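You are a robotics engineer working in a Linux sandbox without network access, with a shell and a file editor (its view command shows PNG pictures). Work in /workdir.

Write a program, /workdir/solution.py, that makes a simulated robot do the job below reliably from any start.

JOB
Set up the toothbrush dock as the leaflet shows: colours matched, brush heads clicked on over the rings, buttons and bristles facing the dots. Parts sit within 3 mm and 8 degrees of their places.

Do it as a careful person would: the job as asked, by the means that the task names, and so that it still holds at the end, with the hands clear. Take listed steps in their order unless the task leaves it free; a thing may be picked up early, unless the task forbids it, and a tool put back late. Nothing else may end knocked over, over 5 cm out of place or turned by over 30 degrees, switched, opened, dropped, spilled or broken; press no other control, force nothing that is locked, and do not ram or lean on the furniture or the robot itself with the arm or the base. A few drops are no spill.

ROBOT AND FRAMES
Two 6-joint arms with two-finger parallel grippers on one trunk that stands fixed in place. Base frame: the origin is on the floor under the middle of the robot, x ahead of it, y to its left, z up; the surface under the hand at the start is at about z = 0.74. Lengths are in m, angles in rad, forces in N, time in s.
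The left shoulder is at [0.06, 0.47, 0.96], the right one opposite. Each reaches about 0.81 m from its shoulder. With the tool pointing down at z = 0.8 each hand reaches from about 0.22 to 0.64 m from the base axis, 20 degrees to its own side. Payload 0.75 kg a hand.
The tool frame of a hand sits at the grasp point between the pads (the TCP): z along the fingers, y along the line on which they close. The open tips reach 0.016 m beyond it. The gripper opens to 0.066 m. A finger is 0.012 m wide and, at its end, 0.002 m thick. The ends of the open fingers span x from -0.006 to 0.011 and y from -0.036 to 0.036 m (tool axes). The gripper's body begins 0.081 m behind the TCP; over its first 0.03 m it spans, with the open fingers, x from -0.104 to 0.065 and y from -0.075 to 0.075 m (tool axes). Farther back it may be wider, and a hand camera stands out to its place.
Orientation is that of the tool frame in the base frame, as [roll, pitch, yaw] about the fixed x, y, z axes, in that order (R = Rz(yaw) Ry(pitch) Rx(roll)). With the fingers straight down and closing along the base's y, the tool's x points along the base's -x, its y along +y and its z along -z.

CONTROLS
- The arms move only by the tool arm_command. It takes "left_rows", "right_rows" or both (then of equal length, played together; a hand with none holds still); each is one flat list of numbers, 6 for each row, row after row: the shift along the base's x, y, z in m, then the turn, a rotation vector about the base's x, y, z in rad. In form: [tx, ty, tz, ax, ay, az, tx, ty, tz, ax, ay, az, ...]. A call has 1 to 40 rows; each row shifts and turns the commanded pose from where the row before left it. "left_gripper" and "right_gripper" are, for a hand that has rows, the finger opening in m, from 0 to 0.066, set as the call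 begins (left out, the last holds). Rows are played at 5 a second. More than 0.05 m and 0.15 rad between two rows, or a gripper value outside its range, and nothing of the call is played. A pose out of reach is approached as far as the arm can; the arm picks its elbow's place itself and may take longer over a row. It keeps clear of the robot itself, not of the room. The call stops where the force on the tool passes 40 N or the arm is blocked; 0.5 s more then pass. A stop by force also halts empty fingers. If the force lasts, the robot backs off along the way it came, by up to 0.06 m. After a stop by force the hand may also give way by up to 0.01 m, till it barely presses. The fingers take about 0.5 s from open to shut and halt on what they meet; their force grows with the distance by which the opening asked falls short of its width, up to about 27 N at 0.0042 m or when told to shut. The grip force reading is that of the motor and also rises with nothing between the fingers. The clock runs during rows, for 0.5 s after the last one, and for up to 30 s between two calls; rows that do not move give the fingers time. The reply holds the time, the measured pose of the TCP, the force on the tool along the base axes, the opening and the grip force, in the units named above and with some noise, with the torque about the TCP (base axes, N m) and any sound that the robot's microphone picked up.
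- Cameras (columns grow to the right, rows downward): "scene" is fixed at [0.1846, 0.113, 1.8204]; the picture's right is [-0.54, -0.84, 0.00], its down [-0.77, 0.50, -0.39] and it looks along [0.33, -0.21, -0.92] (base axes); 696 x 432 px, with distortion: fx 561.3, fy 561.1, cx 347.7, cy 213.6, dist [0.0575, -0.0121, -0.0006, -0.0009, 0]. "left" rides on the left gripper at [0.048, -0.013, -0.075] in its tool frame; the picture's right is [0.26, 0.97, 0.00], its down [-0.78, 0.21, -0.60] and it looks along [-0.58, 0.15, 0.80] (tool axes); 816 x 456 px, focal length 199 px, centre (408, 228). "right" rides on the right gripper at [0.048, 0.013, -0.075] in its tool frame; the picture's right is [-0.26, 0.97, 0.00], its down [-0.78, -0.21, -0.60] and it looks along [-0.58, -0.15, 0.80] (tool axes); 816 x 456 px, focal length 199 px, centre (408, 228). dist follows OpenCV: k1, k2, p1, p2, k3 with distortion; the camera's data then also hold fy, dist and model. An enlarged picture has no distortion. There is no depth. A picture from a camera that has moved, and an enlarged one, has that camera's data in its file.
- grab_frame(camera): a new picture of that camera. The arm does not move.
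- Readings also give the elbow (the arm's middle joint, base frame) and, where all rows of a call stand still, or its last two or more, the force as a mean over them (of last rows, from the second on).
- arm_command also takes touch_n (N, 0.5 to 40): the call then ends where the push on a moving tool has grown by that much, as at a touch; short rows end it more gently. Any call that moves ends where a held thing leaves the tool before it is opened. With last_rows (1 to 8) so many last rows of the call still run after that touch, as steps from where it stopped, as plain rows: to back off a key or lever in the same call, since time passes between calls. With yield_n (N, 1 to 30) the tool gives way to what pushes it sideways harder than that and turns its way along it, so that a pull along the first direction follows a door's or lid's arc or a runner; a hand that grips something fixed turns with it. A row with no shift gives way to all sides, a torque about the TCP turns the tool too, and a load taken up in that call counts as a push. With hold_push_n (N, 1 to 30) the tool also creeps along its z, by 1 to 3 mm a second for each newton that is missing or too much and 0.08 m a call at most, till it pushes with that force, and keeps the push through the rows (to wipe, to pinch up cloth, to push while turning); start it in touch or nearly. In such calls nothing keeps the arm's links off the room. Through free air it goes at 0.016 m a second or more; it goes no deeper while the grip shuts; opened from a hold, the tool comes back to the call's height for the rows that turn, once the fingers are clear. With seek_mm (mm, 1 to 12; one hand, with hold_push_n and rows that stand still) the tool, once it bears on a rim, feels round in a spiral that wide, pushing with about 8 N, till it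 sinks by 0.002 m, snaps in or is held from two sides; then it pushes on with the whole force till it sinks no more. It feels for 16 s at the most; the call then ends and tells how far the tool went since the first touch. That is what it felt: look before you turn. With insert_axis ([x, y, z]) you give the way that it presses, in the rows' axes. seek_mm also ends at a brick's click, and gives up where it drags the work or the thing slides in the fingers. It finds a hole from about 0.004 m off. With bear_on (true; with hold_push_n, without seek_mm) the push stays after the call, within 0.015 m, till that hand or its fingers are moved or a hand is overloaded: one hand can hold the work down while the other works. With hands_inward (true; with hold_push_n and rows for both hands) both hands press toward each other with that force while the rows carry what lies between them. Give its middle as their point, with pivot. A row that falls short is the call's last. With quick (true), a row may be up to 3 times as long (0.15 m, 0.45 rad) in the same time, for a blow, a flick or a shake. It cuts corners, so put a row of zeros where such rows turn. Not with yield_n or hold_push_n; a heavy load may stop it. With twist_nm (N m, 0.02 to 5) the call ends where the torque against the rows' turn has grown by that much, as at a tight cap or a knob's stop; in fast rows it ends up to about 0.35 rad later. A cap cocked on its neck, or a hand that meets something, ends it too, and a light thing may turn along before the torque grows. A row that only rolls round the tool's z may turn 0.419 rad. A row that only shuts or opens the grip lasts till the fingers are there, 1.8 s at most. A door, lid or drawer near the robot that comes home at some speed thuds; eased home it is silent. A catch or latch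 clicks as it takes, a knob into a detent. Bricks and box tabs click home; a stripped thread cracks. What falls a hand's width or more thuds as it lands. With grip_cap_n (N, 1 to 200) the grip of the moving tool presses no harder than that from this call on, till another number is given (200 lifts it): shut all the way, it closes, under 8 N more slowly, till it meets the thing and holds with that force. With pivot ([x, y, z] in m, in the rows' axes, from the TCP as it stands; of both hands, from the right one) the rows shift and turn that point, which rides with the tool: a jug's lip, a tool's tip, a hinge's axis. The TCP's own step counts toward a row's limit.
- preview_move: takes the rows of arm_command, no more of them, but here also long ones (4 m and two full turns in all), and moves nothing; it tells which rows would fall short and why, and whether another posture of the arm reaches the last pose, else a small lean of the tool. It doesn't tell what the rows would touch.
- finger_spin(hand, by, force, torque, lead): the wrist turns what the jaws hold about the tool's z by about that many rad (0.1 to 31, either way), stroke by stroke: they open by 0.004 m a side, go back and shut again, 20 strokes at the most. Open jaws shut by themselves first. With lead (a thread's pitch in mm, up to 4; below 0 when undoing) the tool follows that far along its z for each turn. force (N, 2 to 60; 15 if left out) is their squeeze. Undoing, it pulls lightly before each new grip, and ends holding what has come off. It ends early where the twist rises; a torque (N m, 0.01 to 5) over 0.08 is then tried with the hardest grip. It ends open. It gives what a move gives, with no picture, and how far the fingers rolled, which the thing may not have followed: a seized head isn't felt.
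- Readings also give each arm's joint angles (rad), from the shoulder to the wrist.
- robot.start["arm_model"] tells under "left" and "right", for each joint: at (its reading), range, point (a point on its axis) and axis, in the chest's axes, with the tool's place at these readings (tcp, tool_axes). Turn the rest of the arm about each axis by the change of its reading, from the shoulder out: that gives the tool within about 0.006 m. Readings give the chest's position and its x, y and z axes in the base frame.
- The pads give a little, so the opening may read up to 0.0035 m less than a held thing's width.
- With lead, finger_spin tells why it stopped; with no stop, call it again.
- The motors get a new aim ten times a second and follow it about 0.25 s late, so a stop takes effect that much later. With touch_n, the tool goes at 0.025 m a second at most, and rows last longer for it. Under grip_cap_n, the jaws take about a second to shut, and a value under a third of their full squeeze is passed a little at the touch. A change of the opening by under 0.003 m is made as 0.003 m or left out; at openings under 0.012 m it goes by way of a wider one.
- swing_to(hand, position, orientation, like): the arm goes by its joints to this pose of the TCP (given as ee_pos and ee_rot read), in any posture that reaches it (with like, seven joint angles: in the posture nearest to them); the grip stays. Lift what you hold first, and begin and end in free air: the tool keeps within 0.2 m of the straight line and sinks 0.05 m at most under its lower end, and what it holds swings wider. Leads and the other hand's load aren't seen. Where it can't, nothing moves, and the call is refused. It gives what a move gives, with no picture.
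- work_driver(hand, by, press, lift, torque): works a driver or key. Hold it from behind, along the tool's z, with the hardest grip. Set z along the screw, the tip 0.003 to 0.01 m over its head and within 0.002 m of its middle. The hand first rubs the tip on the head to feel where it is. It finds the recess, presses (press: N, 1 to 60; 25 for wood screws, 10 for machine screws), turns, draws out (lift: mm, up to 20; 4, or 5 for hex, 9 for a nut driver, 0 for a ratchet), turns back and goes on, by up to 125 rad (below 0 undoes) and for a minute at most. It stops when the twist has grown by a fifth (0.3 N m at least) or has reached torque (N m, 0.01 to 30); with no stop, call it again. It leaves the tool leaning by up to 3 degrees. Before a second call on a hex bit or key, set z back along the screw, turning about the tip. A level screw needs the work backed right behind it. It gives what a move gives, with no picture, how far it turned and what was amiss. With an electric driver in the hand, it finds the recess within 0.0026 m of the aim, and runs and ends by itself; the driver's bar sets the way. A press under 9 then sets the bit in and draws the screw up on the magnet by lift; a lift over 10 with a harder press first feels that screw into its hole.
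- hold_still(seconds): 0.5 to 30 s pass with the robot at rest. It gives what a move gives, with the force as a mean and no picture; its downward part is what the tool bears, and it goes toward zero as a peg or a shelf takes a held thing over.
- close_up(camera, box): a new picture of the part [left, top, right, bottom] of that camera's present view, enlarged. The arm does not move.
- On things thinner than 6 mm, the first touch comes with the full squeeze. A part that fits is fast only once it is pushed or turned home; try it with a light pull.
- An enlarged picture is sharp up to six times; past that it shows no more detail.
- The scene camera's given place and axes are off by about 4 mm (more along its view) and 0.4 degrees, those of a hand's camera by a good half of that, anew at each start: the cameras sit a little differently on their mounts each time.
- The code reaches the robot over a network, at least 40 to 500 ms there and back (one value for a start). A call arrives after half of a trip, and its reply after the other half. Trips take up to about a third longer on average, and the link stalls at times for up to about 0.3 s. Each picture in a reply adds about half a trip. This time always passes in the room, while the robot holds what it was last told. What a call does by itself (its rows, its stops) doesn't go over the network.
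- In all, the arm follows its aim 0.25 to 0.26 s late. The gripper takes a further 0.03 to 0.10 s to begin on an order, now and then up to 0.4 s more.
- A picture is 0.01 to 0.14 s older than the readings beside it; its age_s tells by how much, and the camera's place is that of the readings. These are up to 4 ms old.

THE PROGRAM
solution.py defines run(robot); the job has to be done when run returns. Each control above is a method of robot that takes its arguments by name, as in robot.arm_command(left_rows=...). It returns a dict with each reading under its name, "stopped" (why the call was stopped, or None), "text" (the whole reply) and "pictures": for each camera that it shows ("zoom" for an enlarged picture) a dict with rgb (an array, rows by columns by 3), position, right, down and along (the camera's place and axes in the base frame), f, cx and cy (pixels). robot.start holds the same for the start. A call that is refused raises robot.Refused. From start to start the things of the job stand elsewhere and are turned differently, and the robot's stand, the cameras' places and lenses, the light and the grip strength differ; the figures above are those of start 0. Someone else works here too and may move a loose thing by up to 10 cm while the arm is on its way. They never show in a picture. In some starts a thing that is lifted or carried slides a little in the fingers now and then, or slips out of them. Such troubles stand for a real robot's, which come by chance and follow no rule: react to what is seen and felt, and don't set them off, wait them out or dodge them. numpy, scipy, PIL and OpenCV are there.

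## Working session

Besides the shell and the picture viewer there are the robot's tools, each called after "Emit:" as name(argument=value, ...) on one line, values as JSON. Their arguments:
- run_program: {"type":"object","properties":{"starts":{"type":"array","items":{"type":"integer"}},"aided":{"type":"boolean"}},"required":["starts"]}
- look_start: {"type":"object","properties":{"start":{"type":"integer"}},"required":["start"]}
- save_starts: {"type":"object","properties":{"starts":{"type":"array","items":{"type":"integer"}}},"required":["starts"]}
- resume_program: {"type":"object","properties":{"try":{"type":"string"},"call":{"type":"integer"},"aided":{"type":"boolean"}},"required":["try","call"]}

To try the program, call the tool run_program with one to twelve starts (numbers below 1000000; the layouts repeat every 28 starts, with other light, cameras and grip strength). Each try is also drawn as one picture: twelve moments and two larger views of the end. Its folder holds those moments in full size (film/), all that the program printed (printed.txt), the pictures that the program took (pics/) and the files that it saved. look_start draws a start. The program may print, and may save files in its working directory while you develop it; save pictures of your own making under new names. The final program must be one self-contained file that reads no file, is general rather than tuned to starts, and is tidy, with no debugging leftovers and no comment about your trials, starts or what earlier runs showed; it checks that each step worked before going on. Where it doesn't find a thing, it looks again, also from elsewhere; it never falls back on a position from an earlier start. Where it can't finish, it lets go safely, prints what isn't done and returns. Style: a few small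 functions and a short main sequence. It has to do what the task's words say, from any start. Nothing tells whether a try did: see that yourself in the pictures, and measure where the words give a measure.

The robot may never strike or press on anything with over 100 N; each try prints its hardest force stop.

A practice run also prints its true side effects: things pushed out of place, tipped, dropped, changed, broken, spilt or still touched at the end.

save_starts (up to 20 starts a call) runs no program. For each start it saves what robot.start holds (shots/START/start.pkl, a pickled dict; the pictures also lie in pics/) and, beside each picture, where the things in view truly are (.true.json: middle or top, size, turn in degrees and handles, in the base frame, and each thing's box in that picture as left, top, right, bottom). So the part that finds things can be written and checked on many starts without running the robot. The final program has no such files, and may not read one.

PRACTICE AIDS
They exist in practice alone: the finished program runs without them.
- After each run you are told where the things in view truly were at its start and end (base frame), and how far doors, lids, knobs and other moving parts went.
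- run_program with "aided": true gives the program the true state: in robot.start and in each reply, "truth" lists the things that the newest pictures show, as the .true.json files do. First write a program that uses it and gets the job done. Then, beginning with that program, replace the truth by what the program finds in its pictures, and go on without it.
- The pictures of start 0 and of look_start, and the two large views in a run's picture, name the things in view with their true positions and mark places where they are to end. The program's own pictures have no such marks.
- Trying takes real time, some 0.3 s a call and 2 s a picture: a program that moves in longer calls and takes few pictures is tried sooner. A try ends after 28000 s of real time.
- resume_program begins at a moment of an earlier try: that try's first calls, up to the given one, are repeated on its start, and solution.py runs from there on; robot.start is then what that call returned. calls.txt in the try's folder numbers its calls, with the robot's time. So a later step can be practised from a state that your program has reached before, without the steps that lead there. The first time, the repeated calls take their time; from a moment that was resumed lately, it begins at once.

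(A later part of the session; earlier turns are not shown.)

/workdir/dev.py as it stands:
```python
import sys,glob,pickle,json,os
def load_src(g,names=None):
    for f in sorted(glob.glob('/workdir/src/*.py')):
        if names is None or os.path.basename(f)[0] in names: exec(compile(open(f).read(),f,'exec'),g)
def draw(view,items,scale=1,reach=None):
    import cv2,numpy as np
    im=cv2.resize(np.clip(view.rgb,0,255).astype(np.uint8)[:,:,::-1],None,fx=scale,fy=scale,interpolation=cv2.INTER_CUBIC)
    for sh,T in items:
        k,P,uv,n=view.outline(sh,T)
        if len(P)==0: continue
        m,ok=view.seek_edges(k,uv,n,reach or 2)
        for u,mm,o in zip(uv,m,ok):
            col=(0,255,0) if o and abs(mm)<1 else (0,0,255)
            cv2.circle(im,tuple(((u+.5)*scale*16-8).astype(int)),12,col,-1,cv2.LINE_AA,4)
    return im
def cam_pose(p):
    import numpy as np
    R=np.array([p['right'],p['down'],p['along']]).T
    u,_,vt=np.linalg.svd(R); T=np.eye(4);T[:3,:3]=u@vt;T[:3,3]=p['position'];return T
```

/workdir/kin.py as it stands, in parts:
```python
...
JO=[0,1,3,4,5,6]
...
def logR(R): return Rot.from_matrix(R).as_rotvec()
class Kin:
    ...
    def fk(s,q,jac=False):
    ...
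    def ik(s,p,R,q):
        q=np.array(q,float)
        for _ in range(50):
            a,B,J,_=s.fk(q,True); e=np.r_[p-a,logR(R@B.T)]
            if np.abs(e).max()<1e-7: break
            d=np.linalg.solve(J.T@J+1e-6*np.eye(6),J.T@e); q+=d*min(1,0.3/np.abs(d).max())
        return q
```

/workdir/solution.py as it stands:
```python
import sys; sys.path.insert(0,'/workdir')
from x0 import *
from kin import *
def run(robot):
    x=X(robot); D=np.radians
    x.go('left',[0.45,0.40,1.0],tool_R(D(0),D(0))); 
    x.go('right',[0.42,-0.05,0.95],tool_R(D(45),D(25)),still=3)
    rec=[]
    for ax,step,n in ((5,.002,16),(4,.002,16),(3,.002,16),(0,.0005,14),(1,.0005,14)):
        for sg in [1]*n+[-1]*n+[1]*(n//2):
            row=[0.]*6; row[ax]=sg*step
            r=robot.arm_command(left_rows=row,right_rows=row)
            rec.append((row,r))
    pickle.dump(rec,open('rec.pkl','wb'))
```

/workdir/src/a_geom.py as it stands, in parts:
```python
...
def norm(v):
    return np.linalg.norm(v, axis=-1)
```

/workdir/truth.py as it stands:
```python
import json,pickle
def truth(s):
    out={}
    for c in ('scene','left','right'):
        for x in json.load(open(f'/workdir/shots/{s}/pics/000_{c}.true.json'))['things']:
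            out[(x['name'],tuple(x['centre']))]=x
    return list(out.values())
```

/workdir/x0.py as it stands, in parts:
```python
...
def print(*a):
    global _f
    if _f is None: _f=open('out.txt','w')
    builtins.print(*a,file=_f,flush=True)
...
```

```bash
cd /workdir; python3 -c "
import pickle,numpy as np
np.set_printoptions(precision=1,suppress=True,linewidth=190,formatter={'float':lambda v:'%4.0f'%v})
from kin import *
rec=pickle.load(open('runs/009_start27/rec.pkl','rb'))
c=np.zeros(6); r0=rec[0][1]
for i,(row,r) in enumerate(rec):
    c=c+row
    if i<120 and i%40>=32: continue
    print('%3d'%i,'%5.1f'%(c[np.argmax(np.abs(row))]*1e3),*[str((np.array(r[h+'_joint angles'])-r0[h+'_joint angles'])[JO]*1e3)+' '+' '.join('%4.1f'%v for v in (np.array(r[h+'_ee_pos'])-r0[h+'_ee_pos'])*1e3) for h in ('left','right')])
"
```

```text
  0   2.0 [   0    0    0    0    0    0]  0.0  0.0  0.0 [   0    0    0    0    0    0]  0.0  0.0  0.0
  1   4.0 [   0    0    0    0    3   -2] -0.5  0.2  0.3 [   0    2   -1    0    0   -5]  0.1  0.4 -0.6
  2   6.0 [   0    0   -1    0    3   -2] -0.5  0.2  0.7 [   0    4   -3    0    0   -5]  0.3  0.7 -0.2
  3   8.0 [   0   -1   -1    0    3   -2] -0.4  0.2  1.0 [   2    4   -3    0    0  -10]  0.3  0.9 -0.1
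  4  10.0 [   0   -1   -1    0    1    2]  0.0  0.2  1.2 [   2    4   -5    1    0  -10]  0.3  1.0 -0.2
  5  12.0 [   0   -1   -1    0    1    2] -0.1  0.5  1.4 [   2    4   -5    1    0  -10]  0.3  1.1 -0.2
  6  14.0 [   0   -1   -1    0    1    2] -0.1  0.5  1.6 [   2    4   -5    1    0  -13]  0.3  1.2 -0.4
  7  16.0 [   0   -3   -1    0    1    2] -0.1  0.6  1.9 [   2    4   -5    1    0  -13]  0.2  1.2 -0.5
  8  18.0 [   0   -3   -1    0    1    3] -0.1  0.6  1.9 [   2    6   -5   12    0  -24] -1.3  2.5 -0.7
  9  20.0 [  -2   -3   -1    4    1    5] -0.2 -0.2  2.1 [   2    6   -1   12  -11  -33] -0.8  2.9 -1.4
 10  22.0 [  -2   -3   -1    4    1    5] -0.2 -0.1  2.2 [   2    6    0   12  -11  -33] -0.9  2.8 -1.7
 11  24.0 [  -2   -5   -1    0    1   12] -0.2  0.6  2.4 [   2    6    0   12   -9  -33] -0.9  2.8 -1.9
 12  26.0 [  -2   -5   -1    0    1   12] -0.2  0.6  2.5 [   2    6    0   14   -9  -41] -1.2  2.6 -2.2
 13  28.0 [  -2   -5   -1    0    1   12] -0.2  0.6  2.7 [   2    6    0   14  -11  -41] -1.3  2.5 -2.4
 14  30.0 [  -2   -5   -1    0    5   14] -1.1  1.1  2.9 [   2    6    0   14   -9  -41] -1.2  2.5 -2.4
 15  32.0 [  -2   -5   -3    0    5   15] -1.0  1.1  3.2 [   2    6    0   14   -9  -41] -1.2  2.5 -2.5
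 16  30.0 [  -2   -5   -3    0    7   17] -0.9  1.0  3.6 [   2    6    0   14   -9  -41] -1.2  2.5 -2.6
 17  28.0 [  -2   -7   -3    0    7   17] -0.9  0.9  3.7 [   2    6    0   14   -9  -41] -1.2  2.5 -2.6
 18  26.0 [  -2   -7   -3    0    7   17] -0.9  0.9  3.9 [   2    6    0   14   -9  -41] -1.2  2.5 -2.7
 19  24.0 [  -2   -7   -3    2    7   17] -0.8  0.9  4.0 [   2    6    0   14   -9  -41] -1.1  2.6 -2.9
 20  22.0 [  -2   -7   -3    2    7   17] -0.5  0.9  4.3 [   2    7    0   14   -9  -41] -1.2  2.6 -3.0
 21  20.0 [  -2   -7   -3    2    7   14] -0.5  0.8  4.4 [   2    7    0   15   -9  -38] -1.4  2.7 -3.1
 22  18.0 [  -2   -7   -5    2    7   10] -0.4  0.8  4.7 [   2    7    0   15   -9  -38] -1.4  2.7 -3.1
 23  16.0 [  -2   -7   -5    2    7   10] -0.2  0.7  4.6 [   0    7    0   15   -9  -38] -1.3  2.7 -3.1
 24  14.0 [  -2   -7   -5    2    7   10] -0.1  0.8  4.8 [   0    7    0   10   -7  -26] -0.8  2.1 -3.0
 25  12.0 [  -2   -8   -5    2    7   10]  0.0  0.8  5.0 [   2    7   -1   10   -7  -26] -0.7  2.1 -3.0
 26  10.0 [  -2   -8   -7    2    7    5]  0.0  0.8  5.1 [   2    7   -1   10   -7  -26] -0.7  2.2 -2.9
 27   8.0 [  -2   -8   -5    2    7    5] -0.1  0.8  5.3 [   2    7   -1    5   -7  -15] -0.1  2.0 -2.7
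 28   6.0 [  -2   -8   -5    2    7    5] -0.1  0.7  5.3 [   2    7   -1    1   -9  -12]  0.1  2.1 -2.7
 29   4.0 [  -2   -8   -5    2    7    0] -0.1  0.7  5.4 [   2    7    0    1   -9  -12]  0.0  2.1 -2.9
 30   2.0 [  -2   -8   -5    2    7    0] -0.1  0.7  5.5 [   2    7    0    1  -11  -12]  0.0  2.1 -3.1
 31   0.0 [  -2   -8   -5    2    7   -2] -0.2  0.7  5.5 [   2    7    0    1  -11  -12] -0.2  2.2 -3.2
 40   2.0 [  -2  -12   -3    2    5    5] -0.5  0.5  6.0 [   4    7    4    7   -6  -19] -2.0  1.5 -5.2
 41   4.0 [  -2  -12   -3    2    5    5] -0.6  0.5  6.1 [   4    7    4    7   -6  -19] -1.9  1.6 -5.2
 42   6.0 [  -2  -12   -3    2    3    5] -0.4  0.4  6.1 [   4    9    4    7   -6  -19] -1.9  1.6 -5.2
 43   8.0 [  -2  -12   -3    4    8    5] -1.4  0.4  6.2 [   2    9    2   17   -6  -34] -2.6  2.0 -4.9
 44  10.0 [  -2  -12   -5    4   10    5] -1.4  0.4  6.5 [   2    9    2   19   -6  -34] -2.5  2.0 -4.9
 45  12.0 [  -2  -12   -5    4   10    5] -1.3  0.4  6.6 [   0    9    0   26    0  -38] -3.2  2.2 -4.6
 46  14.0 [  -2  -12   -5    4   10    5] -1.0  0.9  6.7 [   0    9   -1   26    1  -40] -3.0  2.3 -4.2
 47  16.0 [  -3  -12   -5    4   15    3] -2.2  1.0  6.9 [   0    9   -1   26    1  -40] -2.9  2.4 -4.0
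 48  18.0 [  -3  -12   -7    4   15    3] -2.1  1.0  7.1 [   0    9   -3   26    1  -40] -2.8  2.5 -3.8
 49  20.0 [  -3  -12   -7    6   19    3] -2.6  1.0  7.3 [   0    9   -3   26    1  -40] -2.6  2.5 -3.7
 50  22.0 [  -3  -12  -10    6   22    3] -2.8  1.2  8.2 [  -1    9   -5   29    7  -38] -2.8  2.0 -3.7
 51  24.0 [  -3  -12  -12    6   24    3] -2.5  1.2  8.7 [  -1    9   -5   29    7  -38] -2.6  2.1 -3.5
 52  26.0 [  -3  -12  -12    6   24    3] -2.4  1.1  8.8 [  -5    9  -12   38   14  -45] -2.2  2.1 -1.8
 53  28.0 [  -3  -12  -19    6   35    3] -3.0  1.1 10.7 [  -5    9  -12   38   14  -45] -2.0  2.2 -1.7
 54  30.0 [  -3  -12  -19    6   35    3] -2.8  1.1 10.9 [  -5   11  -13   38   14  -45] -1.9  2.2 -1.7
 55  32.0 [  -3  -12  -21    6   35    3] -2.6  1.0 11.1 [  -5   11  -13   38   14  -45] -1.8  2.2 -1.7
 56  30.0 [  -3  -12  -21    6   35    3] -2.5  1.0 11.2 [  -5   11  -13   38   14  -45] -1.8  2.2 -1.8
 57  28.0 [  -3  -12  -22    6   35    3] -2.2  0.9 11.2 [  -5   11  -13   38   14  -45] -1.8  2.1 -1.9
 58  26.0 [  -3  -10  -22    6   35    3] -2.0  0.9 11.3 [  -5   11  -13   38   14  -45] -1.8  2.1 -2.0
 59  24.0 [  -3  -10  -22    7   33    3] -1.5  0.5 11.3 [  -5   11  -13   38   14  -45] -1.8  2.1 -2.1
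 60  22.0 [  -3  -10  -22    7   33    3] -1.5  0.5 11.1 [  -5   11  -13   38   14  -45] -1.8  2.0 -2.2
 61  20.0 [  -3  -10  -22    6   28    3] -0.6  0.7 11.1 [  -5   11  -13   38   14  -45] -1.8  2.0 -2.3
 62  18.0 [  -3  -10  -21    6   28    3] -0.6  0.7 10.9 [  -5   11  -13   38   10  -45] -1.0  2.5 -1.8
 63  16.0 [  -3  -10  -21    6   26    3] -0.6  0.7 10.7 [  -5   11  -13   36   10  -45] -1.0  2.4 -2.0
 64  14.0 [  -3  -10  -21    6   26    3] -0.7  0.7 10.6 [  -5   11  -12   36    8  -45] -1.0  2.4 -2.2
 65  12.0 [  -3  -10  -19    4   19    3]  0.3  0.7 10.7 [  -5   11  -12   24    7  -40]  0.6  1.9 -2.4
 66  10.0 [  -3  -10  -19    4   19    3]  0.3  0.7 10.5 [  -5   13  -12   24    7  -40]  0.4  1.9 -2.6
 67   8.0 [  -3  -10  -19    4   19    3]  0.2  0.7 10.3 [  -3   13  -10   22    3  -40]  0.1  1.5 -3.4
 68   6.0 [  -3  -10  -15    2   14    3]  0.6  0.8  9.4 [  -3   13   -7   21    0  -38]  0.0  1.3 -4.2
 69   4.0 [  -3  -10  -15    2   14    3]  0.5  0.8  9.2 [  -3   13   -5   21    0  -36] -0.2  1.3 -4.4
 70   2.0 [  -3  -12  -14    2   14    3]  0.4  0.8  9.1 [  -3   13   -5   21    0  -36] -0.3  1.4 -4.5
 71   0.0 [  -3  -12   -8    2    3    3]  0.8  0.8  7.1 [  -3   13   -5   21    0  -36] -0.4  1.4 -4.5
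 80   2.0 [  -3  -12   -7    6   12    3] -0.8  0.9  7.6 [  -1   13   -7   26    5  -36] -1.8  1.7 -5.0
 81   4.0 [  -3  -12  -10    4   22    5] -2.2  1.2  8.5 [  -1   13   -7   26    5  -36] -1.6  1.8 -4.9
 82   6.0 [  -3  -12  -10    4   21    5] -1.8  1.2  8.5 [  -1   13   -7   31    5  -40] -2.4  2.4 -4.5
 83   8.0 [  -3  -12  -12    4   21    5] -1.7  1.2  8.7 [  -1   13   -7   31    5  -40] -2.3  2.4 -4.5
 84  10.0 [   0  -12  -12   -3   22    9] -2.0  1.4  9.0 [  -1   13   -7   31    5  -40] -2.2  2.4 -4.4
 85  12.0 [   0  -12  -14   -3   22   10] -1.9  1.1  9.0 [  -3   13   -8   31    5  -40] -2.1  2.5 -4.4
 86  14.0 [   2  -12  -14   -3   22   10] -1.8  1.0  9.2 [  -3   13    0   36   -9  -41] -2.1  3.5 -6.2
 87  16.0 [   2  -12  -14   -3   22   10] -1.7  0.9  9.3 [  -3   13    0   36   -9  -41] -2.2  3.4 -6.5
 88  18.0 [   2  -12  -14  -10   22   12] -1.5  1.6  9.4 [  -3   13    2   36   -9  -41] -2.2  3.2 -6.6
 89  20.0 [   4  -12  -15  -10   24   12] -1.4  1.6  9.4 [  -3   13    2   36  -11  -41] -2.1  3.1 -6.7
 90  22.0 [   4  -12  -15  -10   24   12] -1.4  1.5  9.5 [  -3   13    2   38  -11  -45] -2.1  3.3 -6.6
 91  24.0 [   4  -12  -15  -10   24   12] -1.2  1.5  9.8 [  -5   13    4   43  -16  -47] -1.3  3.9 -6.2
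 92  26.0 [   5  -12  -15  -17   24   15] -1.2  1.5  9.8 [  -5   13    4   43  -16  -47] -1.4  3.7 -6.4
 93  28.0 [   7  -12  -15  -17   24   15] -1.2  1.4  9.8 [  -5   13    4   43  -18  -47] -1.4  3.6 -6.5
 94  30.0 [   7  -12  -15  -17   24   15] -1.2  1.3  9.8 [  -5   13    9   48  -27  -48] -1.8  4.1 -7.7
 95  32.0 [   9  -12  -15  -22   24   17] -1.1  1.9  9.9 [  -5   13    9   48  -27  -48] -1.8  4.0 -7.9
 96  30.0 [   9  -12  -17  -24   24   17] -1.1  1.9 10.0 [  -7   11   11   48  -27  -48] -1.9  3.8 -8.0
 97  28.0 [   9  -12  -17  -24   24   17] -1.0  1.8 10.0 [  -7   11   11   48  -27  -48] -1.9  3.7 -8.2
 98  26.0 [   9  -12  -17  -20   24   22] -1.0  1.4 10.1 [  -7   11   11   48  -27  -48] -1.8  3.5 -8.0
 99  24.0 [   9  -12  -17  -20   24   21] -1.0  1.4 10.0 [  -7   11   11   48  -27  -48] -1.8  3.5 -7.9
100  22.0 [   9  -12  -17  -20   24   21] -1.1  1.4  9.9 [  -7   11   11   48  -27  -48] -1.8  3.4 -7.8
101  20.0 [   9  -12  -15  -20   24   21] -1.1  1.3  9.8 [  -7   11   11   48  -25  -48] -1.7  3.4 -7.8
102  18.0 [   9  -12  -17  -20   24   21] -1.1  1.2  9.9 [  -7   11   11   48  -25  -48] -1.7  3.4 -7.7
103  16.0 [   7  -12  -17  -14   26   17] -1.7  0.2  9.9 [  -7   11   11   48  -25  -48] -1.6  3.3 -7.6
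104  14.0 [   7  -12  -17  -14   26   17] -1.6  0.3 10.0 [  -7   11    6   36   -7  -43] -1.7  0.9 -7.1
105  12.0 [   7  -12  -17  -14   26   17] -1.4  0.3 10.1 [  -7   11    4   36   -7  -43] -1.6  1.0 -6.8
106  10.0 [   4  -12  -19   -7   22   12] -0.4  0.5 10.3 [  -7   11    4   36   -7  -43] -1.6  1.1 -6.7
107   8.0 [   2  -12  -17   -7   21   12] -0.2  0.6 10.2 [  -7   11    4   36   -7  -43] -1.6  1.2 -6.6
108   6.0 [   2  -12  -17   -5   21   12] -0.3  0.7 10.1 [  -7   11    4   36   -7  -43] -1.4  1.2 -6.7
109   4.0 [   2  -12  -17   -5   21   12] -0.3  0.7 10.0 [  -7   11    4   36   -7  -43] -1.4  1.2 -6.6
110   2.0 [   2  -10  -17   -5   21   12] -0.2  0.7 10.1 [  -7   11   -5   35    7  -41] -1.4  0.7 -4.4
111   0.0 [  -3  -10  -17    2   24    7] -0.9  1.0  9.9 [  -5   11   -7   31    7  -41] -0.9  0.4 -4.4
120   0.5 [   4  -10  -19  -10   24   14] -0.9  1.3 10.0 [  -5   13    2   38  -11  -40] -1.4  2.5 -6.1
121   1.0 [   4  -10  -19  -10   24   14] -0.9  1.2 10.1 [  -5   13    2   38  -11  -43] -1.4  2.5 -6.2
122   1.5 [   4  -10  -19  -10   24   14] -0.9  1.2 10.1 [  -5   13    2   40  -11  -43] -1.3  2.5 -6.1
123   2.0 [   4  -10  -19  -10   24   14] -0.8  1.2 10.2 [  -7   13    2   40  -11  -45] -0.5  2.0 -6.4
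124   2.5 [   4  -10  -21  -10   24   14] -0.4  1.1 10.6 [  -8   13    2   40  -11  -45] -0.4  2.0 -6.3
125   3.0 [   4  -10  -22  -10   24   14]  0.4  0.9 10.9 [  -8   13    2   40  -11  -45] -0.2  2.0 -6.1
126   3.5 [   4  -10  -22  -10   26   14]  0.5  0.9 11.2 [  -8   13    0   40  -11  -45]  0.0  2.1 -6.0
127   4.0 [   4  -10  -24  -10   26   14]  0.6  0.8 11.4 [  -8   13    0   41  -11  -47]  0.0  2.1 -5.6
128   4.5 [   4   -7  -29  -10   26   15]  1.6  0.6 11.8 [ -10   13   -1   41  -11  -48]  0.7  1.7 -5.3
129   5.0 [   4   -7  -29  -10   26   15]  1.8  0.6 11.9 [ -10   13   -1   41  -11  -48]  1.0  1.7 -5.1
130   5.5 [   4   -7  -31  -10   26   15]  1.9  0.6 12.1 [ -10   13   -3   41   -9  -48]  1.3  1.9 -4.6
131   6.0 [   4   -3  -35  -10   29   15]  2.8  0.7 12.1 [ -10   13   -5   41   -9  -48]  1.6  2.1 -4.3
132   6.5 [   4   -1  -38  -10   31   15]  3.5  0.6 12.3 [ -12   13   -7   43   -9  -50]  1.7  2.2 -3.8
133   7.0 [   4    2  -40  -10   31   15]  3.5  0.6 11.6 [ -14   13  -12   43   -9  -52]  3.5  2.4 -2.0
134   6.5 [   4    2  -40  -10   31   15]  3.7  0.6 11.7 [ -14   13  -12   43   -7  -52]  3.7  2.5 -1.8
135   6.0 [   4    2  -42  -10   31   15]  3.9  0.5 11.8 [ -14   13  -12   43   -7  -52]  3.8  2.5 -1.8
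136   5.5 [   4    2  -42  -10   31   15]  4.0  0.5 11.8 [ -14   14  -13   43   -7  -52]  3.9  2.5 -1.8
137   5.0 [   4    2  -42  -10   31   15]  4.0  0.5 11.8 [ -14   14  -13   43   -7  -52]  3.9  2.5 -1.9
138   4.5 [   4    2  -42  -10   31   15]  4.0  0.5 11.8 [ -14   14  -13   43   -7  -52]  3.9  2.5 -2.0
139   4.0 [   4    2  -42  -10   31   15]  4.0  0.5 11.7 [ -14   14  -12   43   -7  -52]  3.8  2.4 -2.3
140   3.5 [   4    2  -42  -10   31   15]  3.9  0.5 11.5 [ -14   14  -12   43   -7  -52]  3.6  2.4 -2.4
141   3.0 [   4    2  -38  -10   31   15]  3.4  0.6 10.8 [ -14   14  -12   43   -7  -52]  3.4  2.2 -2.8
142   2.5 [   4    2  -38  -10   31   15]  3.3  0.7 10.6 [ -14   14  -12   43   -7  -52]  3.3  2.2 -3.0
143   2.0 [   4    2  -36  -10   31   15]  3.2  0.7 10.4 [ -12   14   -7   43   -7  -48]  2.0  1.9 -4.5
144   1.5 [   4    2  -31  -10   28   15]  1.9  0.6  8.4 [ -12   14   -7   43   -7  -48]  1.8  1.8 -4.8
145   1.0 [   4    2  -29  -10   28   15]  1.8  0.6  8.2 [ -10   14   -5   43   -9  -47]  1.3  2.2 -5.0
146   0.5 [   4    2  -24  -10   28   15]  1.0  1.1  6.8 [ -10   14    0   43  -11  -47]  0.3  1.2 -7.5
147   0.0 [   4    2  -24  -10   26   15]  0.9  1.1  6.7 [ -10   14    2   43  -11  -45] -0.1  1.2 -7.8
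148   0.5 [   4    2  -24  -10   26   15]  0.7  1.1  6.6 [ -10   14    2   43  -11  -45] -0.2  1.3 -7.8
149   1.0 [   4    2  -22  -10   26   15]  0.7  1.1  6.6 [ -10   14    2   43  -11  -45] -0.2  1.3 -7.6
150   1.5 [   4    2  -22  -10   26   15]  0.6  1.1  6.6 [  -8   14    2   43  -11  -45] -0.2  1.3 -7.5
151   2.0 [   4    2  -22  -10   26   15]  0.7  1.1  6.7 [  -8   14    2   43  -11  -45] -0.2  1.4 -7.4
152   2.5 [   4    0  -24  -12   26   15]  0.7  1.1  6.8 [ -10   14    2   43  -11  -47]  0.0  1.5 -7.1
153   3.0 [   4    0  -24  -12   26   15]  0.9  1.1  7.1 [ -10   14    0   43  -11  -47] -0.2  1.7 -6.9
154   3.5 [   4    0  -26  -12   26   15]  1.1  1.1  7.3 [ -10   14   -3   43  -11  -47]  0.9  2.3 -5.1
155   0.5 [   4    0  -26  -12   26   15]  1.2  0.9  7.4 [ -10   14   -5   43  -11  -47]  1.1  2.4 -4.9
156   1.0 [   4    0  -26  -12   26   15]  1.3  0.9  7.5 [ -10   14   -5   43  -11  -47]  1.4  2.8 -4.6
157   1.5 [   4    0  -26  -12   26   15]  1.4  0.9  7.6 [ -10   14   -7   43  -11  -47]  1.5  2.9 -4.4
158   2.0 [   0    0  -28  -12   28   14]  1.4  1.9  7.8 [ -10   14   -7   43  -11  -47]  1.7  3.1 -4.2
159   2.5 [   0    0  -28  -12   28   14]  1.6  2.2  7.9 [ -10   14  -10   43   -9  -47]  2.0  3.4 -3.4
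160   3.0 [   0    0  -28  -12   28   12]  1.6  2.3  8.0 [ -10   14  -12   43   -9  -47]  2.1  3.6 -3.1
161   3.5 [   0    0  -28  -12   28   12]  1.7  2.6  8.1 [ -10   14  -12   43   -7  -45]  1.9  3.6 -3.1
162   4.0 [  -2    0  -28  -12   28   12]  1.8  2.9  8.2 [  -8   14  -13   43   -7  -45]  1.7  3.7 -2.9
163   4.5 [  -3    0  -28  -12   28   10]  2.0  3.4  8.0 [  -8   16  -15   41   -6  -45]  2.0  4.4 -2.0
164   5.0 [  -5    0  -28  -12   28    9]  2.3  4.2  8.1 [  -8   16  -17   41   -6  -45]  2.1  4.6 -1.8
165   5.5 [  -5    0  -28  -12   28    7]  2.2  4.4  8.0 [  -8   16  -20   41   -6  -43]  2.5  5.3 -0.8
166   6.0 [  -7    0  -28  -12   28    7]  2.6  5.1  8.1 [  -8   18  -26   41   -2  -43]  2.8  6.1 -0.2
167   6.5 [ -10    0  -28  -12   26    3]  2.3  6.0  8.2 [  -7   18  -26   41   -2  -43]  2.9  6.3 -0.1
168   7.0 [ -10    0  -28  -12   26    2]  2.4  6.4  8.2 [  -7   18  -27   41   -2  -41]  2.8  6.6  0.0
169   6.5 [ -10    0  -28  -12   26    2]  2.4  6.4  8.2 [  -7   20  -27   41   -2  -41]  2.9  6.5  0.2
170   6.0 [ -10    0  -28  -12   26    2]  2.4  6.4  8.3 [  -7   20  -27   40   -2  -41]  2.7  6.7  0.2
171   5.5 [ -10    0  -28  -12   26    2]  2.5  6.4  8.3 [  -7   20  -27   40   -2  -41]  2.6  6.8  0.1
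172   5.0 [ -10    0  -28  -12   26    2]  2.5  6.4  8.4 [  -7   20  -29   40   -2  -41]  2.6  6.9  0.0
173   4.5 [ -10    0  -28  -12   26    3]  2.6  6.3  8.5 [  -7   20  -29   40   -2  -41]  2.6  6.8 -0.1
174   4.0 [  -9    0  -29  -12   26    3]  2.5  5.6  8.5 [  -7   20  -27   40   -2  -41]  2.7  7.0 -0.4
175   3.5 [  -9    0  -29  -12   28    3]  2.3  5.5  8.6 [  -7   20  -27   40   -2  -41]  2.7  6.9 -0.6
176   3.0 [  -9    0  -29  -12   28    3]  2.5  5.5  8.8 [  -7   21  -27   40   -2  -41]  2.7  6.7 -0.9
177   2.5 [  -7    0  -29  -12   28    7]  2.2  4.7  8.9 [  -7   21  -26   40   -2  -43]  2.7  6.7 -1.2
178   2.0 [  -7    0  -29  -12   28    7]  2.3  4.6  9.0 [  -7   21  -22   40   -2  -43]  2.1  5.8 -2.5
179   1.5 [  -5    0  -29  -12   28    9]  2.3  3.9  9.0 [  -7   21  -22   40   -2  -43]  2.0  5.6 -2.7
180   1.0 [  -3    0  -31  -12   28    9]  2.3  3.9  9.1 [  -8   21  -19   40   -2  -45]  2.1  4.8 -3.9
181   0.5 [   0    0  -31  -12   28   12]  2.2  2.2  9.0 [  -8   21  -17   41   -4  -47]  2.1  4.5 -4.4
182   0.0 [   0    0  -31  -12   28   12]  2.2  2.1  9.0 [ -10   21  -15   41   -4  -48]  2.3  3.4 -5.4
183   0.5 [   0    0  -31  -12   28   12]  2.3  2.1  9.0 [ -10   21  -15   41   -4  -48]  2.2  3.3 -5.6
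184   1.0 [   0    0  -31  -12   28   12]  2.3  2.0  9.1 [ -10   21  -13   41   -4  -48]  2.2  3.2 -5.7
185   1.5 [   0    0  -31  -12   28   12]  2.3  2.0  9.1 [ -10   21  -13   41   -4  -48]  2.2  3.2 -5.8
186   2.0 [   0    0  -31  -12   28   12]  2.4  2.0  9.0 [ -10   21  -13   41   -4  -48]  2.2  3.2 -5.8
187   2.5 [   0    0  -31  -12   28   12]  2.3  2.1  9.0 [ -10   21  -13   41   -4  -48]  2.2  3.3 -5.8
188   3.0 [   0    0  -31  -12   28   12]  2.3  2.4  8.9 [ -10   21  -13   41   -4  -45]  2.1  3.4 -5.7
189   3.5 [  -2    0  -31  -12   28   12]  2.4  2.7  8.9 [ -10   21  -13   41   -4  -45]  2.1  3.6 -5.6
```

```bash
cd /workdir
cat > t_fr.py <<'EOF'
from dev import *
load_src(globals(),'a')
from kin import *
np.set_printoptions(precision=1,suppress=True,linewidth=190)
def grav(K,q):
    p,R,J,P=K.fk(q,True); A=J[3:].T
    pts=[(1,(P[1]+P[2])/2,0.8),(2,(P[2]+P[4])/2,0.7),(5,P[4]+R[:,2]*0.09-R[:,0]*0.01,0.65)]
    t=np.zeros(6)
    for j in range(6):
        for k,c,m in pts:
            if k>=j: t[j]+=A[j]@np.cross(c-P[j],[0,0,-9.81*m])
    return t
for st in (5,27,13):
  s0=pickle.load(open(f'shots/{st}/start.pkl','rb'))
  log=pickle.load(open(f'runs/007_start{st}/log.pkl','rb'))
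  print(st,s0['chest position'],s0['chest axes'], s0['arm_model']['left']['point'][1], s0['arm_model']['left']['axis'][0])
  for h in ('right','left'):
    K=Kin(s0,h); prev=None; rows=[]
    for l in log:
        if l[0]!='go' or l[1]!=h: continue
        r=l[4]; q=np.array(r[h+'_joint angles'])[JO]; qc=K.ik(l[2],l[3],q)
        qe=K.ik(l[2]-(l[2]-prev[0])*.1,Rot.from_rotvec(-.1*logR(l[3]@prev[1].T)).as_matrix()@l[3],qc) if prev else qc
        prev=(l[2],l[3]); d=qc-qe
        rows.append((qc-q,d,grav(K,q)))
    L,Dd,G=map(np.array,zip(*rows))
    out=[]
    for j in range(6):
        ok=(np.abs(Dd[:,j])>0.004)&(np.abs(L[:,j])<.1); s=np.sign(Dd[ok,j]); g=G[ok,j]
        A=np.c_[np.ones(ok.sum()),s,g-g.mean(),s*(np.abs(g)-np.abs(g).mean())]
        x=np.linalg.solve(A.T@A+np.diag([0,0,.1,.1]),A.T@L[ok,j]*1e3)
        out.append('J%d n%d g%.1f c%.1f w%.1f dc%.1f dw%.1f r%.1f'%(j+1,ok.sum(),g.mean(),*x,(A@x-L[ok,j]*1e3).std()))
    print(h,' | '.join(out))
EOF
python3 t_fr.py; python3 -c "
import pickle,numpy as np
for s in range(0,28,3):
    d=pickle.load(open(f'shots/{s}/start.pkl','rb')); m=d['arm_model']['left']; P=np.array(m['point'])
    print(s,d['chest position'],np.round(d['chest axes'][0],3),P[1],np.linalg.norm(P[3]-P[1]).round(4),np.linalg.norm(P[5]-P[3]).round(4),np.linalg.norm(m['tcp']-P[5]).round(4),d['left_ee_pos'],d['right_ee_pos'])
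from truth import truth
for s in range(28):
    for t in truth(s):
        if 'head tray' in t['name']: print(s,t['size'],t['centre'],t['yaw'],np.mean([h['centre'] for h in truth(s) if h['name']=='brush head'],0).round(3))
" | head -30
```

```text
5 [-0.0001, -0.0001, 0.96] [[1.0, -0.0002, 0.0], [0.0002, 1.0, 0.0], [0.0, 0.0, 1.0]] [0.06, 0.47, 0.0] [0.0, 0.0, -1.0]
right J1 n23 g0.0 c4.5 w-1.9 dc0.0 dw0.0 r4.0 | J2 n22 g5.5 c-12.0 w15.8 dc-3.5 dw1.1 r7.6 | J3 n22 g2.8 c-4.7 w5.6 dc19.7 dw-17.7 r10.1 | J4 n18 g0.0 c-6.7 w6.9 dc74.7 dw-13.9 r10.4 | J5 n23 g0.1 c-1.8 w0.6 dc35.5 dw-27.8 r12.8 | J6 n24 g-0.0 c11.0 w-5.2 dc-11.1 dw-2.8 r9.0
left J1 n23 g0.0 c6.0 w-0.7 dc0.0 dw0.0 r4.0 | J2 n21 g6.3 c-8.3 w21.9 dc-2.5 dw5.8 r9.7 | J3 n23 g3.0 c0.7 w12.6 dc-23.8 dw20.0 r18.3 | J4 n15 g-0.0 c-18.4 w-0.0 dc46.5 dw-20.6 r8.8 | J5 n23 g0.1 c-13.6 w11.1 dc12.3 dw-0.2 r17.0 | J6 n25 g0.0 c12.0 w-0.3 dc0.3 dw-0.5 r8.5
27 [0.0001, 0.0001, 0.9598] [[1.0, -0.0002, 0.0], [0.0002, 1.0, 0.0], [0.0, 0.0, 1.0]] [0.06, 0.47, 0.0] [0.0, 0.0, -1.0]
right J1 n24 g0.0 c1.5 w-1.6 dc0.0 dw0.0 r3.7 | J2 n22 g5.4 c-10.0 w16.5 dc-2.4 dw1.2 r6.8 | J3 n22 g2.8 c-3.0 w6.6 dc15.0 dw1.8 r9.0 | J4 n18 g0.0 c-6.5 w4.1 dc82.7 dw-5.6 r10.4 | J5 n23 g0.1 c-1.8 w1.3 dc19.0 dw-12.1 r11.6 | J6 n24 g-0.0 c8.0 w-6.3 dc-5.4 dw-7.6 r11.3
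left J1 n22 g0.0 c6.8 w0.0 dc0.0 dw0.0 r4.2 | J2 n21 g6.3 c-7.0 w22.2 dc-2.1 dw4.3 r10.7 | J3 n23 g3.0 c0.9 w12.4 dc-16.4 dw21.4 r19.7 | J4 n15 g-0.0 c-17.9 w0.1 dc42.5 dw-18.2 r7.7 | J5 n23 g0.1 c-13.6 w9.5 dc5.8 dw3.4 r17.6 | J6 n25 g0.0 c13.0 w-0.0 dc0.1 dw-0.1 r8.2
13 [0.0, 0.0, 0.9601] [[1.0, -0.0002, 0.0], [0.0002, 1.0, 0.0], [0.0, 0.0, 1.0]] [0.06, 0.47, 0.0] [0.0, 0.0, -1.0]
right J1 n24 g0.0 c3.3 w-0.0 dc0.0 dw0.0 r5.5 | J2 n22 g5.4 c-5.8 w17.6 dc-4.3 dw2.2 r8.1 | J3 n22 g2.8 c-6.6 w6.5 dc6.7 dw-10.0 r10.6 | J4 n18 g0.0 c-6.1 w6.4 dc61.2 dw-17.2 r10.6 | J5 n22 g0.1 c0.1 w-2.0 dc-2.4 dw13.4 r12.6 | J6 n25 g-0.0 c10.7 w-2.1 dc-17.4 dw-2.9 r12.2
left J1 n22 g0.0 c9.4 w-1.3 dc0.0 dw0.0 r4.7 | J2 n20 g6.4 c-4.5 w23.6 dc-2.2 dw7.4 r9.5 | J3 n24 g3.0 c-11.3 w16.3 dc-38.8 dw21.6 r18.3 | J4 n14 g-0.0 c-20.8 w-2.6 dc43.1 dw-25.4 r8.5 | J5 n23 g0.1 c-7.4 w10.3 dc-22.3 dw-27.4 r17.1 | J6 n25 g0.0 c16.1 w0.0 dc0.5 dw-0.1 r9.4
0 [0.0, 0.0001, 0.9601] [ 1. -0.  0.] [0.06 0.47 0.  ] 0.3059 0.3 0.1998 [0.3534, 0.0149, 0.958] [0.3587, -0.31, 1.0471]
3 [0.0, -0.0001, 0.96] [ 1. -0.  0.] [0.06 0.47 0.  ] 0.3058 0.3 0.1997 [0.3536, 0.0008, 0.9565] [0.4389, -0.3469, 1.0138]
6 [0.0, 0.0001, 0.9601] [1. 0. 0.] [0.06 0.47 0.  ] 0.3059 0.3 0.1997 [0.3526, 0.0229, 0.9576] [0.4017, -0.345, 1.0884]
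9 [-0.0, 0.0, 0.96] [ 1. -0.  0.] [0.06 0.47 0.  ] 0.3058 0.3001 0.1998 [0.3488, 0.0608, 0.9806] [0.3478, -0.2321, 1.0314]
12 [0.0, -0.0001, 0.9601] [1. 0. 0.] [0.06 0.47 0.  ] 0.3058 0.3001 0.1997 [0.3497, 0.0561, 0.9988] [0.4409, -0.3851, 0.9868]
15 [-0.0001, -0.0001, 0.9599] [1. 0. 0.] [0.06 0.47 0.  ] 0.3058 0.3001 0.1997 [0.3447, 0.08, 0.9889] [0.4649, -0.3329, 0.9956]
18 [0.0, -0.0, 0.9599] [1. 0. 0.] [0.06 0.47 0.  ] 0.3058 0.3 0.1998 [0.3471, 0.0699, 1.0027] [0.2714, -0.7624, 1.0133]
21 [0.0001, -0.0002, 0.96] [1. 0. 0.] [0.06 0.47 0.  ] 0.3058 0.3 0.1998 [0.3746, 0.1866, 0.9892] [0.3444, -0.0834, 1.0275]
24 [0.0, -0.0001, 0.9599] [ 1. -0.  0.] [0.06 0.47 0.  ] 0.3059 0.3001 0.1998 [0.3513, 0.0456, 0.9937] [0.383, -0.4468, 1.0289]
27 [0.0001, 0.0001, 0.9598] [ 1. -0.  0.] [0.06 0.47 0.  ] 0.3058 0.3 0.1997 [0.3507, 0.0462, 0.986] [0.4211, -0.2985, 1.0097]
1 [0.21, 0.26, 0.019] [0.515, -0.365, 0.749] -90.0 [ 0.518 -0.365  0.785]
3 [0.21, 0.26, 0.019] [0.465, -0.365, 0.749] -90.0 [ 0.468 -0.365  0.785]
4 [0.21, 0.26, 0.019] [0.465, -0.415, 0.749] -90.0 [ 0.468 -0.415  0.785]
5 [0.21, 0.26, 0.019] [0.446, -0.359, 0.749] -91.0 [ 0.449 -0.359  0.785]
8 [0.21, 0.26, 0.019] [0.468, -0.371, 0.749] -91.0 [ 0.471 -0.371  0.785]
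10 [0.21, 0.26, 0.019] [0.465, -0.365, 0.749] -90.0 [ 0.468 -0.365  0.785]
11 [0.21, 0.26, 0.019] [0.455, -0.37, 0.749] -89.0 [ 0.458 -0.369  0.785]
12 [0.21, 0.26, 0.019] [0.505, -0.409, 0.749] -88.0 [ 0.508 -0.409  0.785]
13 [0.21, 0.26, 0.019] [0.515, -0.365, 0.749] -90.0 [ 0.518 -0.365  0.785]
14 [0.21, 0.26, 0.019] [0.44, -0.308, 0.749] -92.0 [ 0.443 -0.308  0.785]
15 [0.21, 0.26, 0.019] [0.515, -0.365, 0.749] -90.0 [ 0.518 -0.365  0.785]
21 [0.21, 0.26, 0.019] [0.465, -0.165, 0.749] -90.0 [ 0.468 -0.165  0.785]
22 [0.21, 0.26, 0.019] [0.465, -0.365, 0.749] -90.0 [ 0.468 -0.365  0.785]
24 [0.21, 0.26, 0.019] [0.528, -0.414, 0.749] -90.0 [ 0.531 -0.414  0.785]
25 [0.21, 0.26, 0.019] [0.465, -0.365, 0.749] -90.0 [ 0.468 -0.365  0.785]
26 [0.21, 0.26, 0.019] [0.465, -0.365, 0.749] -90.0 [ 0.468 -0.365  0.785]
27 [0.21, 0.26, 0.019] [0.465, -0.365, 0.749] -90.0 [ 0.468 -0.365  0.785]
```

```bash
cd /workdir && cat > t_fr2.py <<'EOF'
exec(open('t_fr.py').read().split('for st in')[0])
np.set_printoptions(formatter={'float':lambda v:'%6.1f'%v})
st=27
s0=pickle.load(open(f'shots/{st}/start.pkl','rb'))
log=pickle.load(open(f'runs/007_start{st}/log.pkl','rb'))
for h in ('right','left'):
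    K=Kin(s0,h); prev=None; rows=[]
    for l in log:
        if l[0]!='go' or l[1]!=h: continue
        r=l[4]; q=np.array(r[h+'_joint angles'])[JO]; qc=K.ik(l[2],l[3],q)
        qe=K.ik(l[2]-(l[2]-prev[0])*.1,Rot.from_rotvec(-.1*logR(l[3]@prev[1].T)).as_matrix()@l[3],qc) if prev else qc
        prev=(l[2],l[3]); d=qc-qe
        R=Rot.from_euler('xyz',r[h+'_ee_rot']).as_matrix()
        print(h[0],q*57.3,(qc-q)*1e3,''.join('+' if x>.004 else '-' if x<-.004 else '0' for x in d),(l[2]-r[h+'_ee_pos'])*1e3,logR(R.T@l[3])*1e3,r['stopped'])
EOF
python3 t_fr2.py; grep -n "x.go" runs/007_start27/solution.py
```

```text
r [  -6.7  -20.1  102.9    0.0   98.1   -6.9] [  -3.6  -21.8   17.8   -4.9   -2.1   -3.9] 000000 [  -6.0   -1.1   -0.4] [   5.2   -5.0    2.0] None
r [  52.1   22.1   70.5   -0.2   87.7   52.0] [  -5.1   15.5  -17.6    8.4    5.6   -7.0] ++-0++ [   2.9    2.2   -1.6] [  -5.0    9.0   -2.2] None
r [  55.2    4.2  119.3  -18.9   37.7    5.3] [   1.0  -16.0    4.3  -25.0   -7.0   19.8] --+--- [   2.6   -0.1    6.3] [  16.7  -19.7   -0.2] None
r [  64.5    8.3  116.6  -22.9   43.7   36.7] [   0.2   16.3  -14.1    0.3    8.8    2.3] ++-0++ [   1.1    2.2   -2.6] [   6.1    9.2    0.7] None
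r [  69.0   26.1   79.4  -21.7   64.6  104.3] [  -4.9    0.5   -5.2   22.5   -6.9  -13.3] ++-0++ [  -0.2    2.7   -0.3] [  -6.0   20.1    3.9] None
r [  50.3   22.9   84.0    1.7   71.5  -28.8] [   3.4   12.2  -13.9  -13.9    3.2    6.3] -+-0+- [   3.0    1.7   -1.8] [  11.3    6.9   -1.4] None
r [  58.1   23.0   88.5   -3.4   57.8   41.4] [   1.2  -11.6   -5.4    6.1    5.6   -0.2] +00--+ [  -0.7    1.5    6.8] [  -9.0   -3.8    4.1] None
r [  67.2   27.1   88.0  -24.5   60.5  113.5] [  -3.3    2.8   -3.9   13.1  -15.4   -5.9] ++--++ [   0.7    3.7   -1.2] [  -9.5   16.0    4.2] None
r [  36.3    9.1  128.9   64.4   28.7  -68.7] [   1.3   -4.6   -8.6  -40.8    1.4   41.7] -++++- [   1.1   -0.5    1.4] [   6.5    8.3   -1.8] None
r [  49.1   20.9   93.5    1.5   62.6    3.1] [   3.7   17.9  -23.1   -5.2   12.1    4.2] ++--++ [   1.5    3.4   -1.9] [   3.8    7.8   -3.1] None
r [  60.0   15.5  109.2  -20.3   49.4   32.8] [   4.8  -23.2   -2.4   -3.3    4.7   10.9] +-+--+ [  -0.2    2.2    9.7] [  -4.4  -20.9    9.9] None
r [  64.3   28.0   81.6  -10.2   67.7   58.2] [   0.1   14.2  -22.4   15.1   10.7   -1.5] ++-+++ [  -0.5    4.4   -0.9] [  -5.9   11.9    4.8] None
r [  31.5    4.5  114.7   20.1   44.2  -74.0] [   8.7  -30.4   15.6  -29.1  -22.5   31.9] --+++- [  -0.2   -1.3    7.1] [  35.1    1.9   -1.9] None
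r [  29.1   11.4  116.5   38.0   42.8  -69.6] [   7.7    9.6    8.0  -17.6  -23.8   21.8] -+0+00 [  -0.0   -1.1   -7.3] [  12.4   15.3    7.5] None
r [  56.3   26.7   67.7   -0.1   84.5   20.3] [   5.7    9.0  -11.0   -2.5    9.1    6.8] ++--++ [  -1.7    1.6   -2.0] [   6.7    7.9    1.5] None
r [  56.0   16.2  112.0  -19.8   37.0   18.8] [   3.2  -23.4    2.2  -12.4    0.0   23.6] 0-+--+ [   1.3    1.6    9.6] [   5.5  -23.9   14.6] None
r [  59.7   15.9   96.6  -10.0   50.1   62.1] [  -3.9  -17.4  -13.8   18.5    7.6  -10.8] +0-+++ [   0.6    2.9   11.6] [ -23.5   -1.3    9.7] None
r [  45.9   32.1   70.8    1.9   77.1  -68.3] [   5.5   -5.0    8.1  -22.8  -17.3    8.6] -+--+- [   2.1   -0.3   -0.8] [  19.6   16.7   -1.9] None
r [  57.6   21.6   88.1  -10.6   63.2   20.0] [   3.9  -29.9   -2.4   -3.8   12.9    9.7] +-+-0+ [  -1.1    0.0   14.5] [  -1.9  -21.0   11.3] None
r [  25.8   15.1   95.0   18.0   59.9  -91.8] [   2.2   -2.5    6.9  -19.2  -24.5    9.4] -+-++- [   3.5   -2.1   -1.8] [  19.3   16.5    0.7] None
r [  63.7   24.6   79.2   -2.9   72.1   43.3] [  -0.9    8.0  -10.2   11.0   14.6    3.0] ++-+++ [  -1.8    0.7   -0.5] [  -0.1   14.8    7.7] None
r [  59.3   19.2  107.6  -15.2   31.4   30.0] [  -1.5  -26.1   -4.1    5.9    9.2   -8.0] --+--- [   1.8    1.3   12.8] [  -6.0  -18.8    4.2] None
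r [  39.8   25.0   78.7    2.8   74.4  -42.5] [   5.3    3.0    3.9  -25.4  -10.8   16.5] -+--+- [   1.9   -0.7   -2.9] [  20.8   14.7    4.0] None
r [  36.6   31.8   77.2    1.6   72.1  -63.1] [   4.8   -3.8    4.5  -27.0  -20.1   16.4] -+00-- [   4.1    0.1   -0.0] [  30.0   11.8    2.8] None
r [  50.0   13.0   81.6   -0.6   87.1   49.7] [  -3.2  -23.6  -17.1   10.6   11.8    1.7] +--0++ [  -1.1    0.9   14.9] [ -29.6   -9.9    3.7] None
r [  -6.9  -20.7  103.9    0.4   97.5   -7.2] [  -4.4  -17.3    5.3   -7.2    0.4    0.5] -0-0+- [  -3.6   -1.7    2.6] [   8.6  -10.0    3.5] None
l [   4.8  -20.5  103.0    0.2   98.9    4.6] [   9.5  -17.9   18.3  -14.7  -13.9    9.7] 000000 [  -2.4    1.3   -1.5] [ -14.2  -14.0   -2.1] None
l [  51.6   22.2   69.9    0.2   88.2   51.4] [   5.6   20.1  -16.2   -3.0    7.7    7.4] ++-0++ [   0.6   -3.0   -4.8] [ -13.2    4.0   -2.0] None
l [  51.3   26.8   70.6    2.5   77.6  -35.7] [   6.0    3.9   18.6  -25.9  -32.2    9.1] 0+0+-- [   2.8   -0.2   -7.4] [ -25.5    7.3    3.3] None
l [  54.3   17.9   87.6    4.8   66.7    5.2] [   8.8  -21.4    8.5  -21.3  -13.1   15.7] +-+0-+ [   0.3   -0.5    7.4] [ -14.2  -27.9    1.3] None
l [  45.8   28.2   66.9    2.8   79.4   -0.8] [   6.8   13.5   -8.0  -23.8   -8.7    8.2] -+--+- [   3.7   -1.1   -4.3] [ -23.5   -1.5    3.6] None
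l [  52.9   46.0   38.3   -0.5   91.4   17.1] [   9.6   32.2  -51.1  -15.5   22.4    8.0] ++--++ [   0.6   -4.1   -3.0] [ -14.9   -1.9    1.5] None
l [  49.8   46.1   41.4    2.6   85.2  -19.1] [   6.1  -27.3   24.9  -22.8  -26.5    5.5] -0++-- [   2.2    0.3    7.8] [ -30.3  -19.2    2.7] None
l [  56.7   27.8   72.9    2.9   70.4    6.7] [   6.7  -23.7   -3.0  -21.9   -6.4   18.2] +-+0-+ [   1.6   -1.6   12.7] [ -14.7  -33.7   -2.9] None
l [  58.6   40.8   48.8    3.1   87.4  -11.6] [   8.3   11.0   -8.9  -25.2   -7.8    3.7] 0+-0+- [   2.0   -2.3   -4.1] [ -24.4   -0.4    6.2] None
l [  48.2   17.2   94.1    9.5   57.7  -17.5] [   6.5  -22.7   11.3  -24.4  -25.4   21.6] --++-- [   2.7   -0.5    7.8] [ -27.5  -30.8   -1.4] None
l [  54.4   17.2   92.7    7.9   50.8    0.7] [  10.2   11.3   -5.0  -29.4  -20.0   26.3] ++---+ [   2.8   -3.8   -3.3] [ -19.1  -12.6    2.5] None
l [  66.5   36.3   59.5   -6.1   82.7   58.2] [  -2.7   30.4  -39.2    2.2   21.8   -1.0] ++-0++ [   2.1   -3.3   -4.8] [  -9.4    9.6   -3.1] None
l [  50.2   25.6   81.6    9.3   60.8  -45.2] [   6.5  -32.1   13.6  -24.4  -33.7   16.6] --++-- [   3.3   -1.3   12.3] [ -47.8  -21.8    5.5] None
l [  57.6   24.3   82.9    5.6   61.0   17.7] [   9.0  -14.5  -14.6  -20.7    5.8   17.4] +000++ [   1.2   -3.0   11.5] [  -6.5  -25.3    3.9] None
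l [  43.4   23.4   77.6    7.5   74.7  -28.6] [  10.6  -18.8    2.9  -26.4  -21.9   12.2] -0-0+- [   3.4   -1.9    8.5] [ -38.7  -21.8    6.5] None
l [  60.5   36.4   52.1   -3.4   86.4   43.0] [   4.6   25.8  -29.1   -6.3   15.2   10.6] ++--++ [   0.7   -3.4   -4.8] [ -10.0    2.9   -5.9] None
l [  50.7   30.7   67.7    3.2   78.0  -16.2] [   7.5  -28.5   12.3  -21.9  -22.9   13.6] --++-- [   1.9   -1.0   10.6] [ -31.0  -30.7   -0.0] None
l [  53.1   12.9  102.5    4.8   44.8  -22.1] [  18.0  -16.6    5.8  -40.9  -27.0   36.6] +-+0-- [   0.4   -4.1    7.1] [ -33.8  -27.5    9.3] None
l [  53.0   23.3   76.4   -1.5   72.5   -8.4] [   6.8   22.0  -13.0  -27.5   -8.3   20.6] 0+--++ [   4.9   -3.0   -6.2] [ -24.9    2.9   -5.1] None
l [  50.1   35.7   60.9    5.4   72.0    0.3] [   3.4   25.5  -30.0  -17.3   -1.9   14.4] -+-+0+ [   4.9   -4.2   -4.7] [ -16.0   -4.9   -6.2] None
l [  65.9   44.9   41.2   -9.8   83.6   80.0] [  -0.9   23.3  -35.6    8.6   16.6    3.3] ++--++ [   0.8   -2.5   -3.4] [  -4.6    7.8   -8.0] None
l [  45.1   22.0   88.3    9.6   53.0  -60.3] [   5.6  -36.0   27.0  -21.6  -41.6   18.7] --++0- [   2.2    0.3   11.2] [ -50.7  -13.0    1.7] None
l [  53.0   34.2   61.0    2.0   83.7  -11.4] [  12.1    8.1   -1.1  -23.8  -11.5   14.7] ++-0++ [   0.6   -2.5   -4.5] [ -24.8    0.5    0.9] None
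l [  38.3   40.3   50.2   11.7   82.4  -70.0] [   7.4  -18.8   49.3  -17.1  -62.7    0.8] -+-++- [   2.1   -1.8   -3.8] [ -37.9    4.3    2.3] None
l [  49.8   13.0   79.5    0.2   88.3   49.1] [   1.2  -23.6   18.8   -2.4   -9.2   12.7] +-++++ [  -1.9    3.4    3.6] [   6.6  -10.0  -10.6] None
l [  -7.5  -20.7  103.3    1.1   98.7   -7.7] [   7.2  -18.2   15.9  -19.1  -20.4    9.6] -0-0+- [  -1.1    2.2   -0.9] [ -21.5  -19.1   -7.4] None
8:    x.go('left',[0.3,0.45,1.1]); x.go('right',[0.3,-0.5,1.1])
13:        x.go(h,[0.35,sg*0.1,1.0])
21:            x.go(h,p,R,still=2); x.pic(f'{h}{n}',h); n+=1
22:        x.go(h,[0.33,sg*0.15,1.03],tool_R(0,0)); x.go(h,[0.3,sg*0.5,1.1])
```

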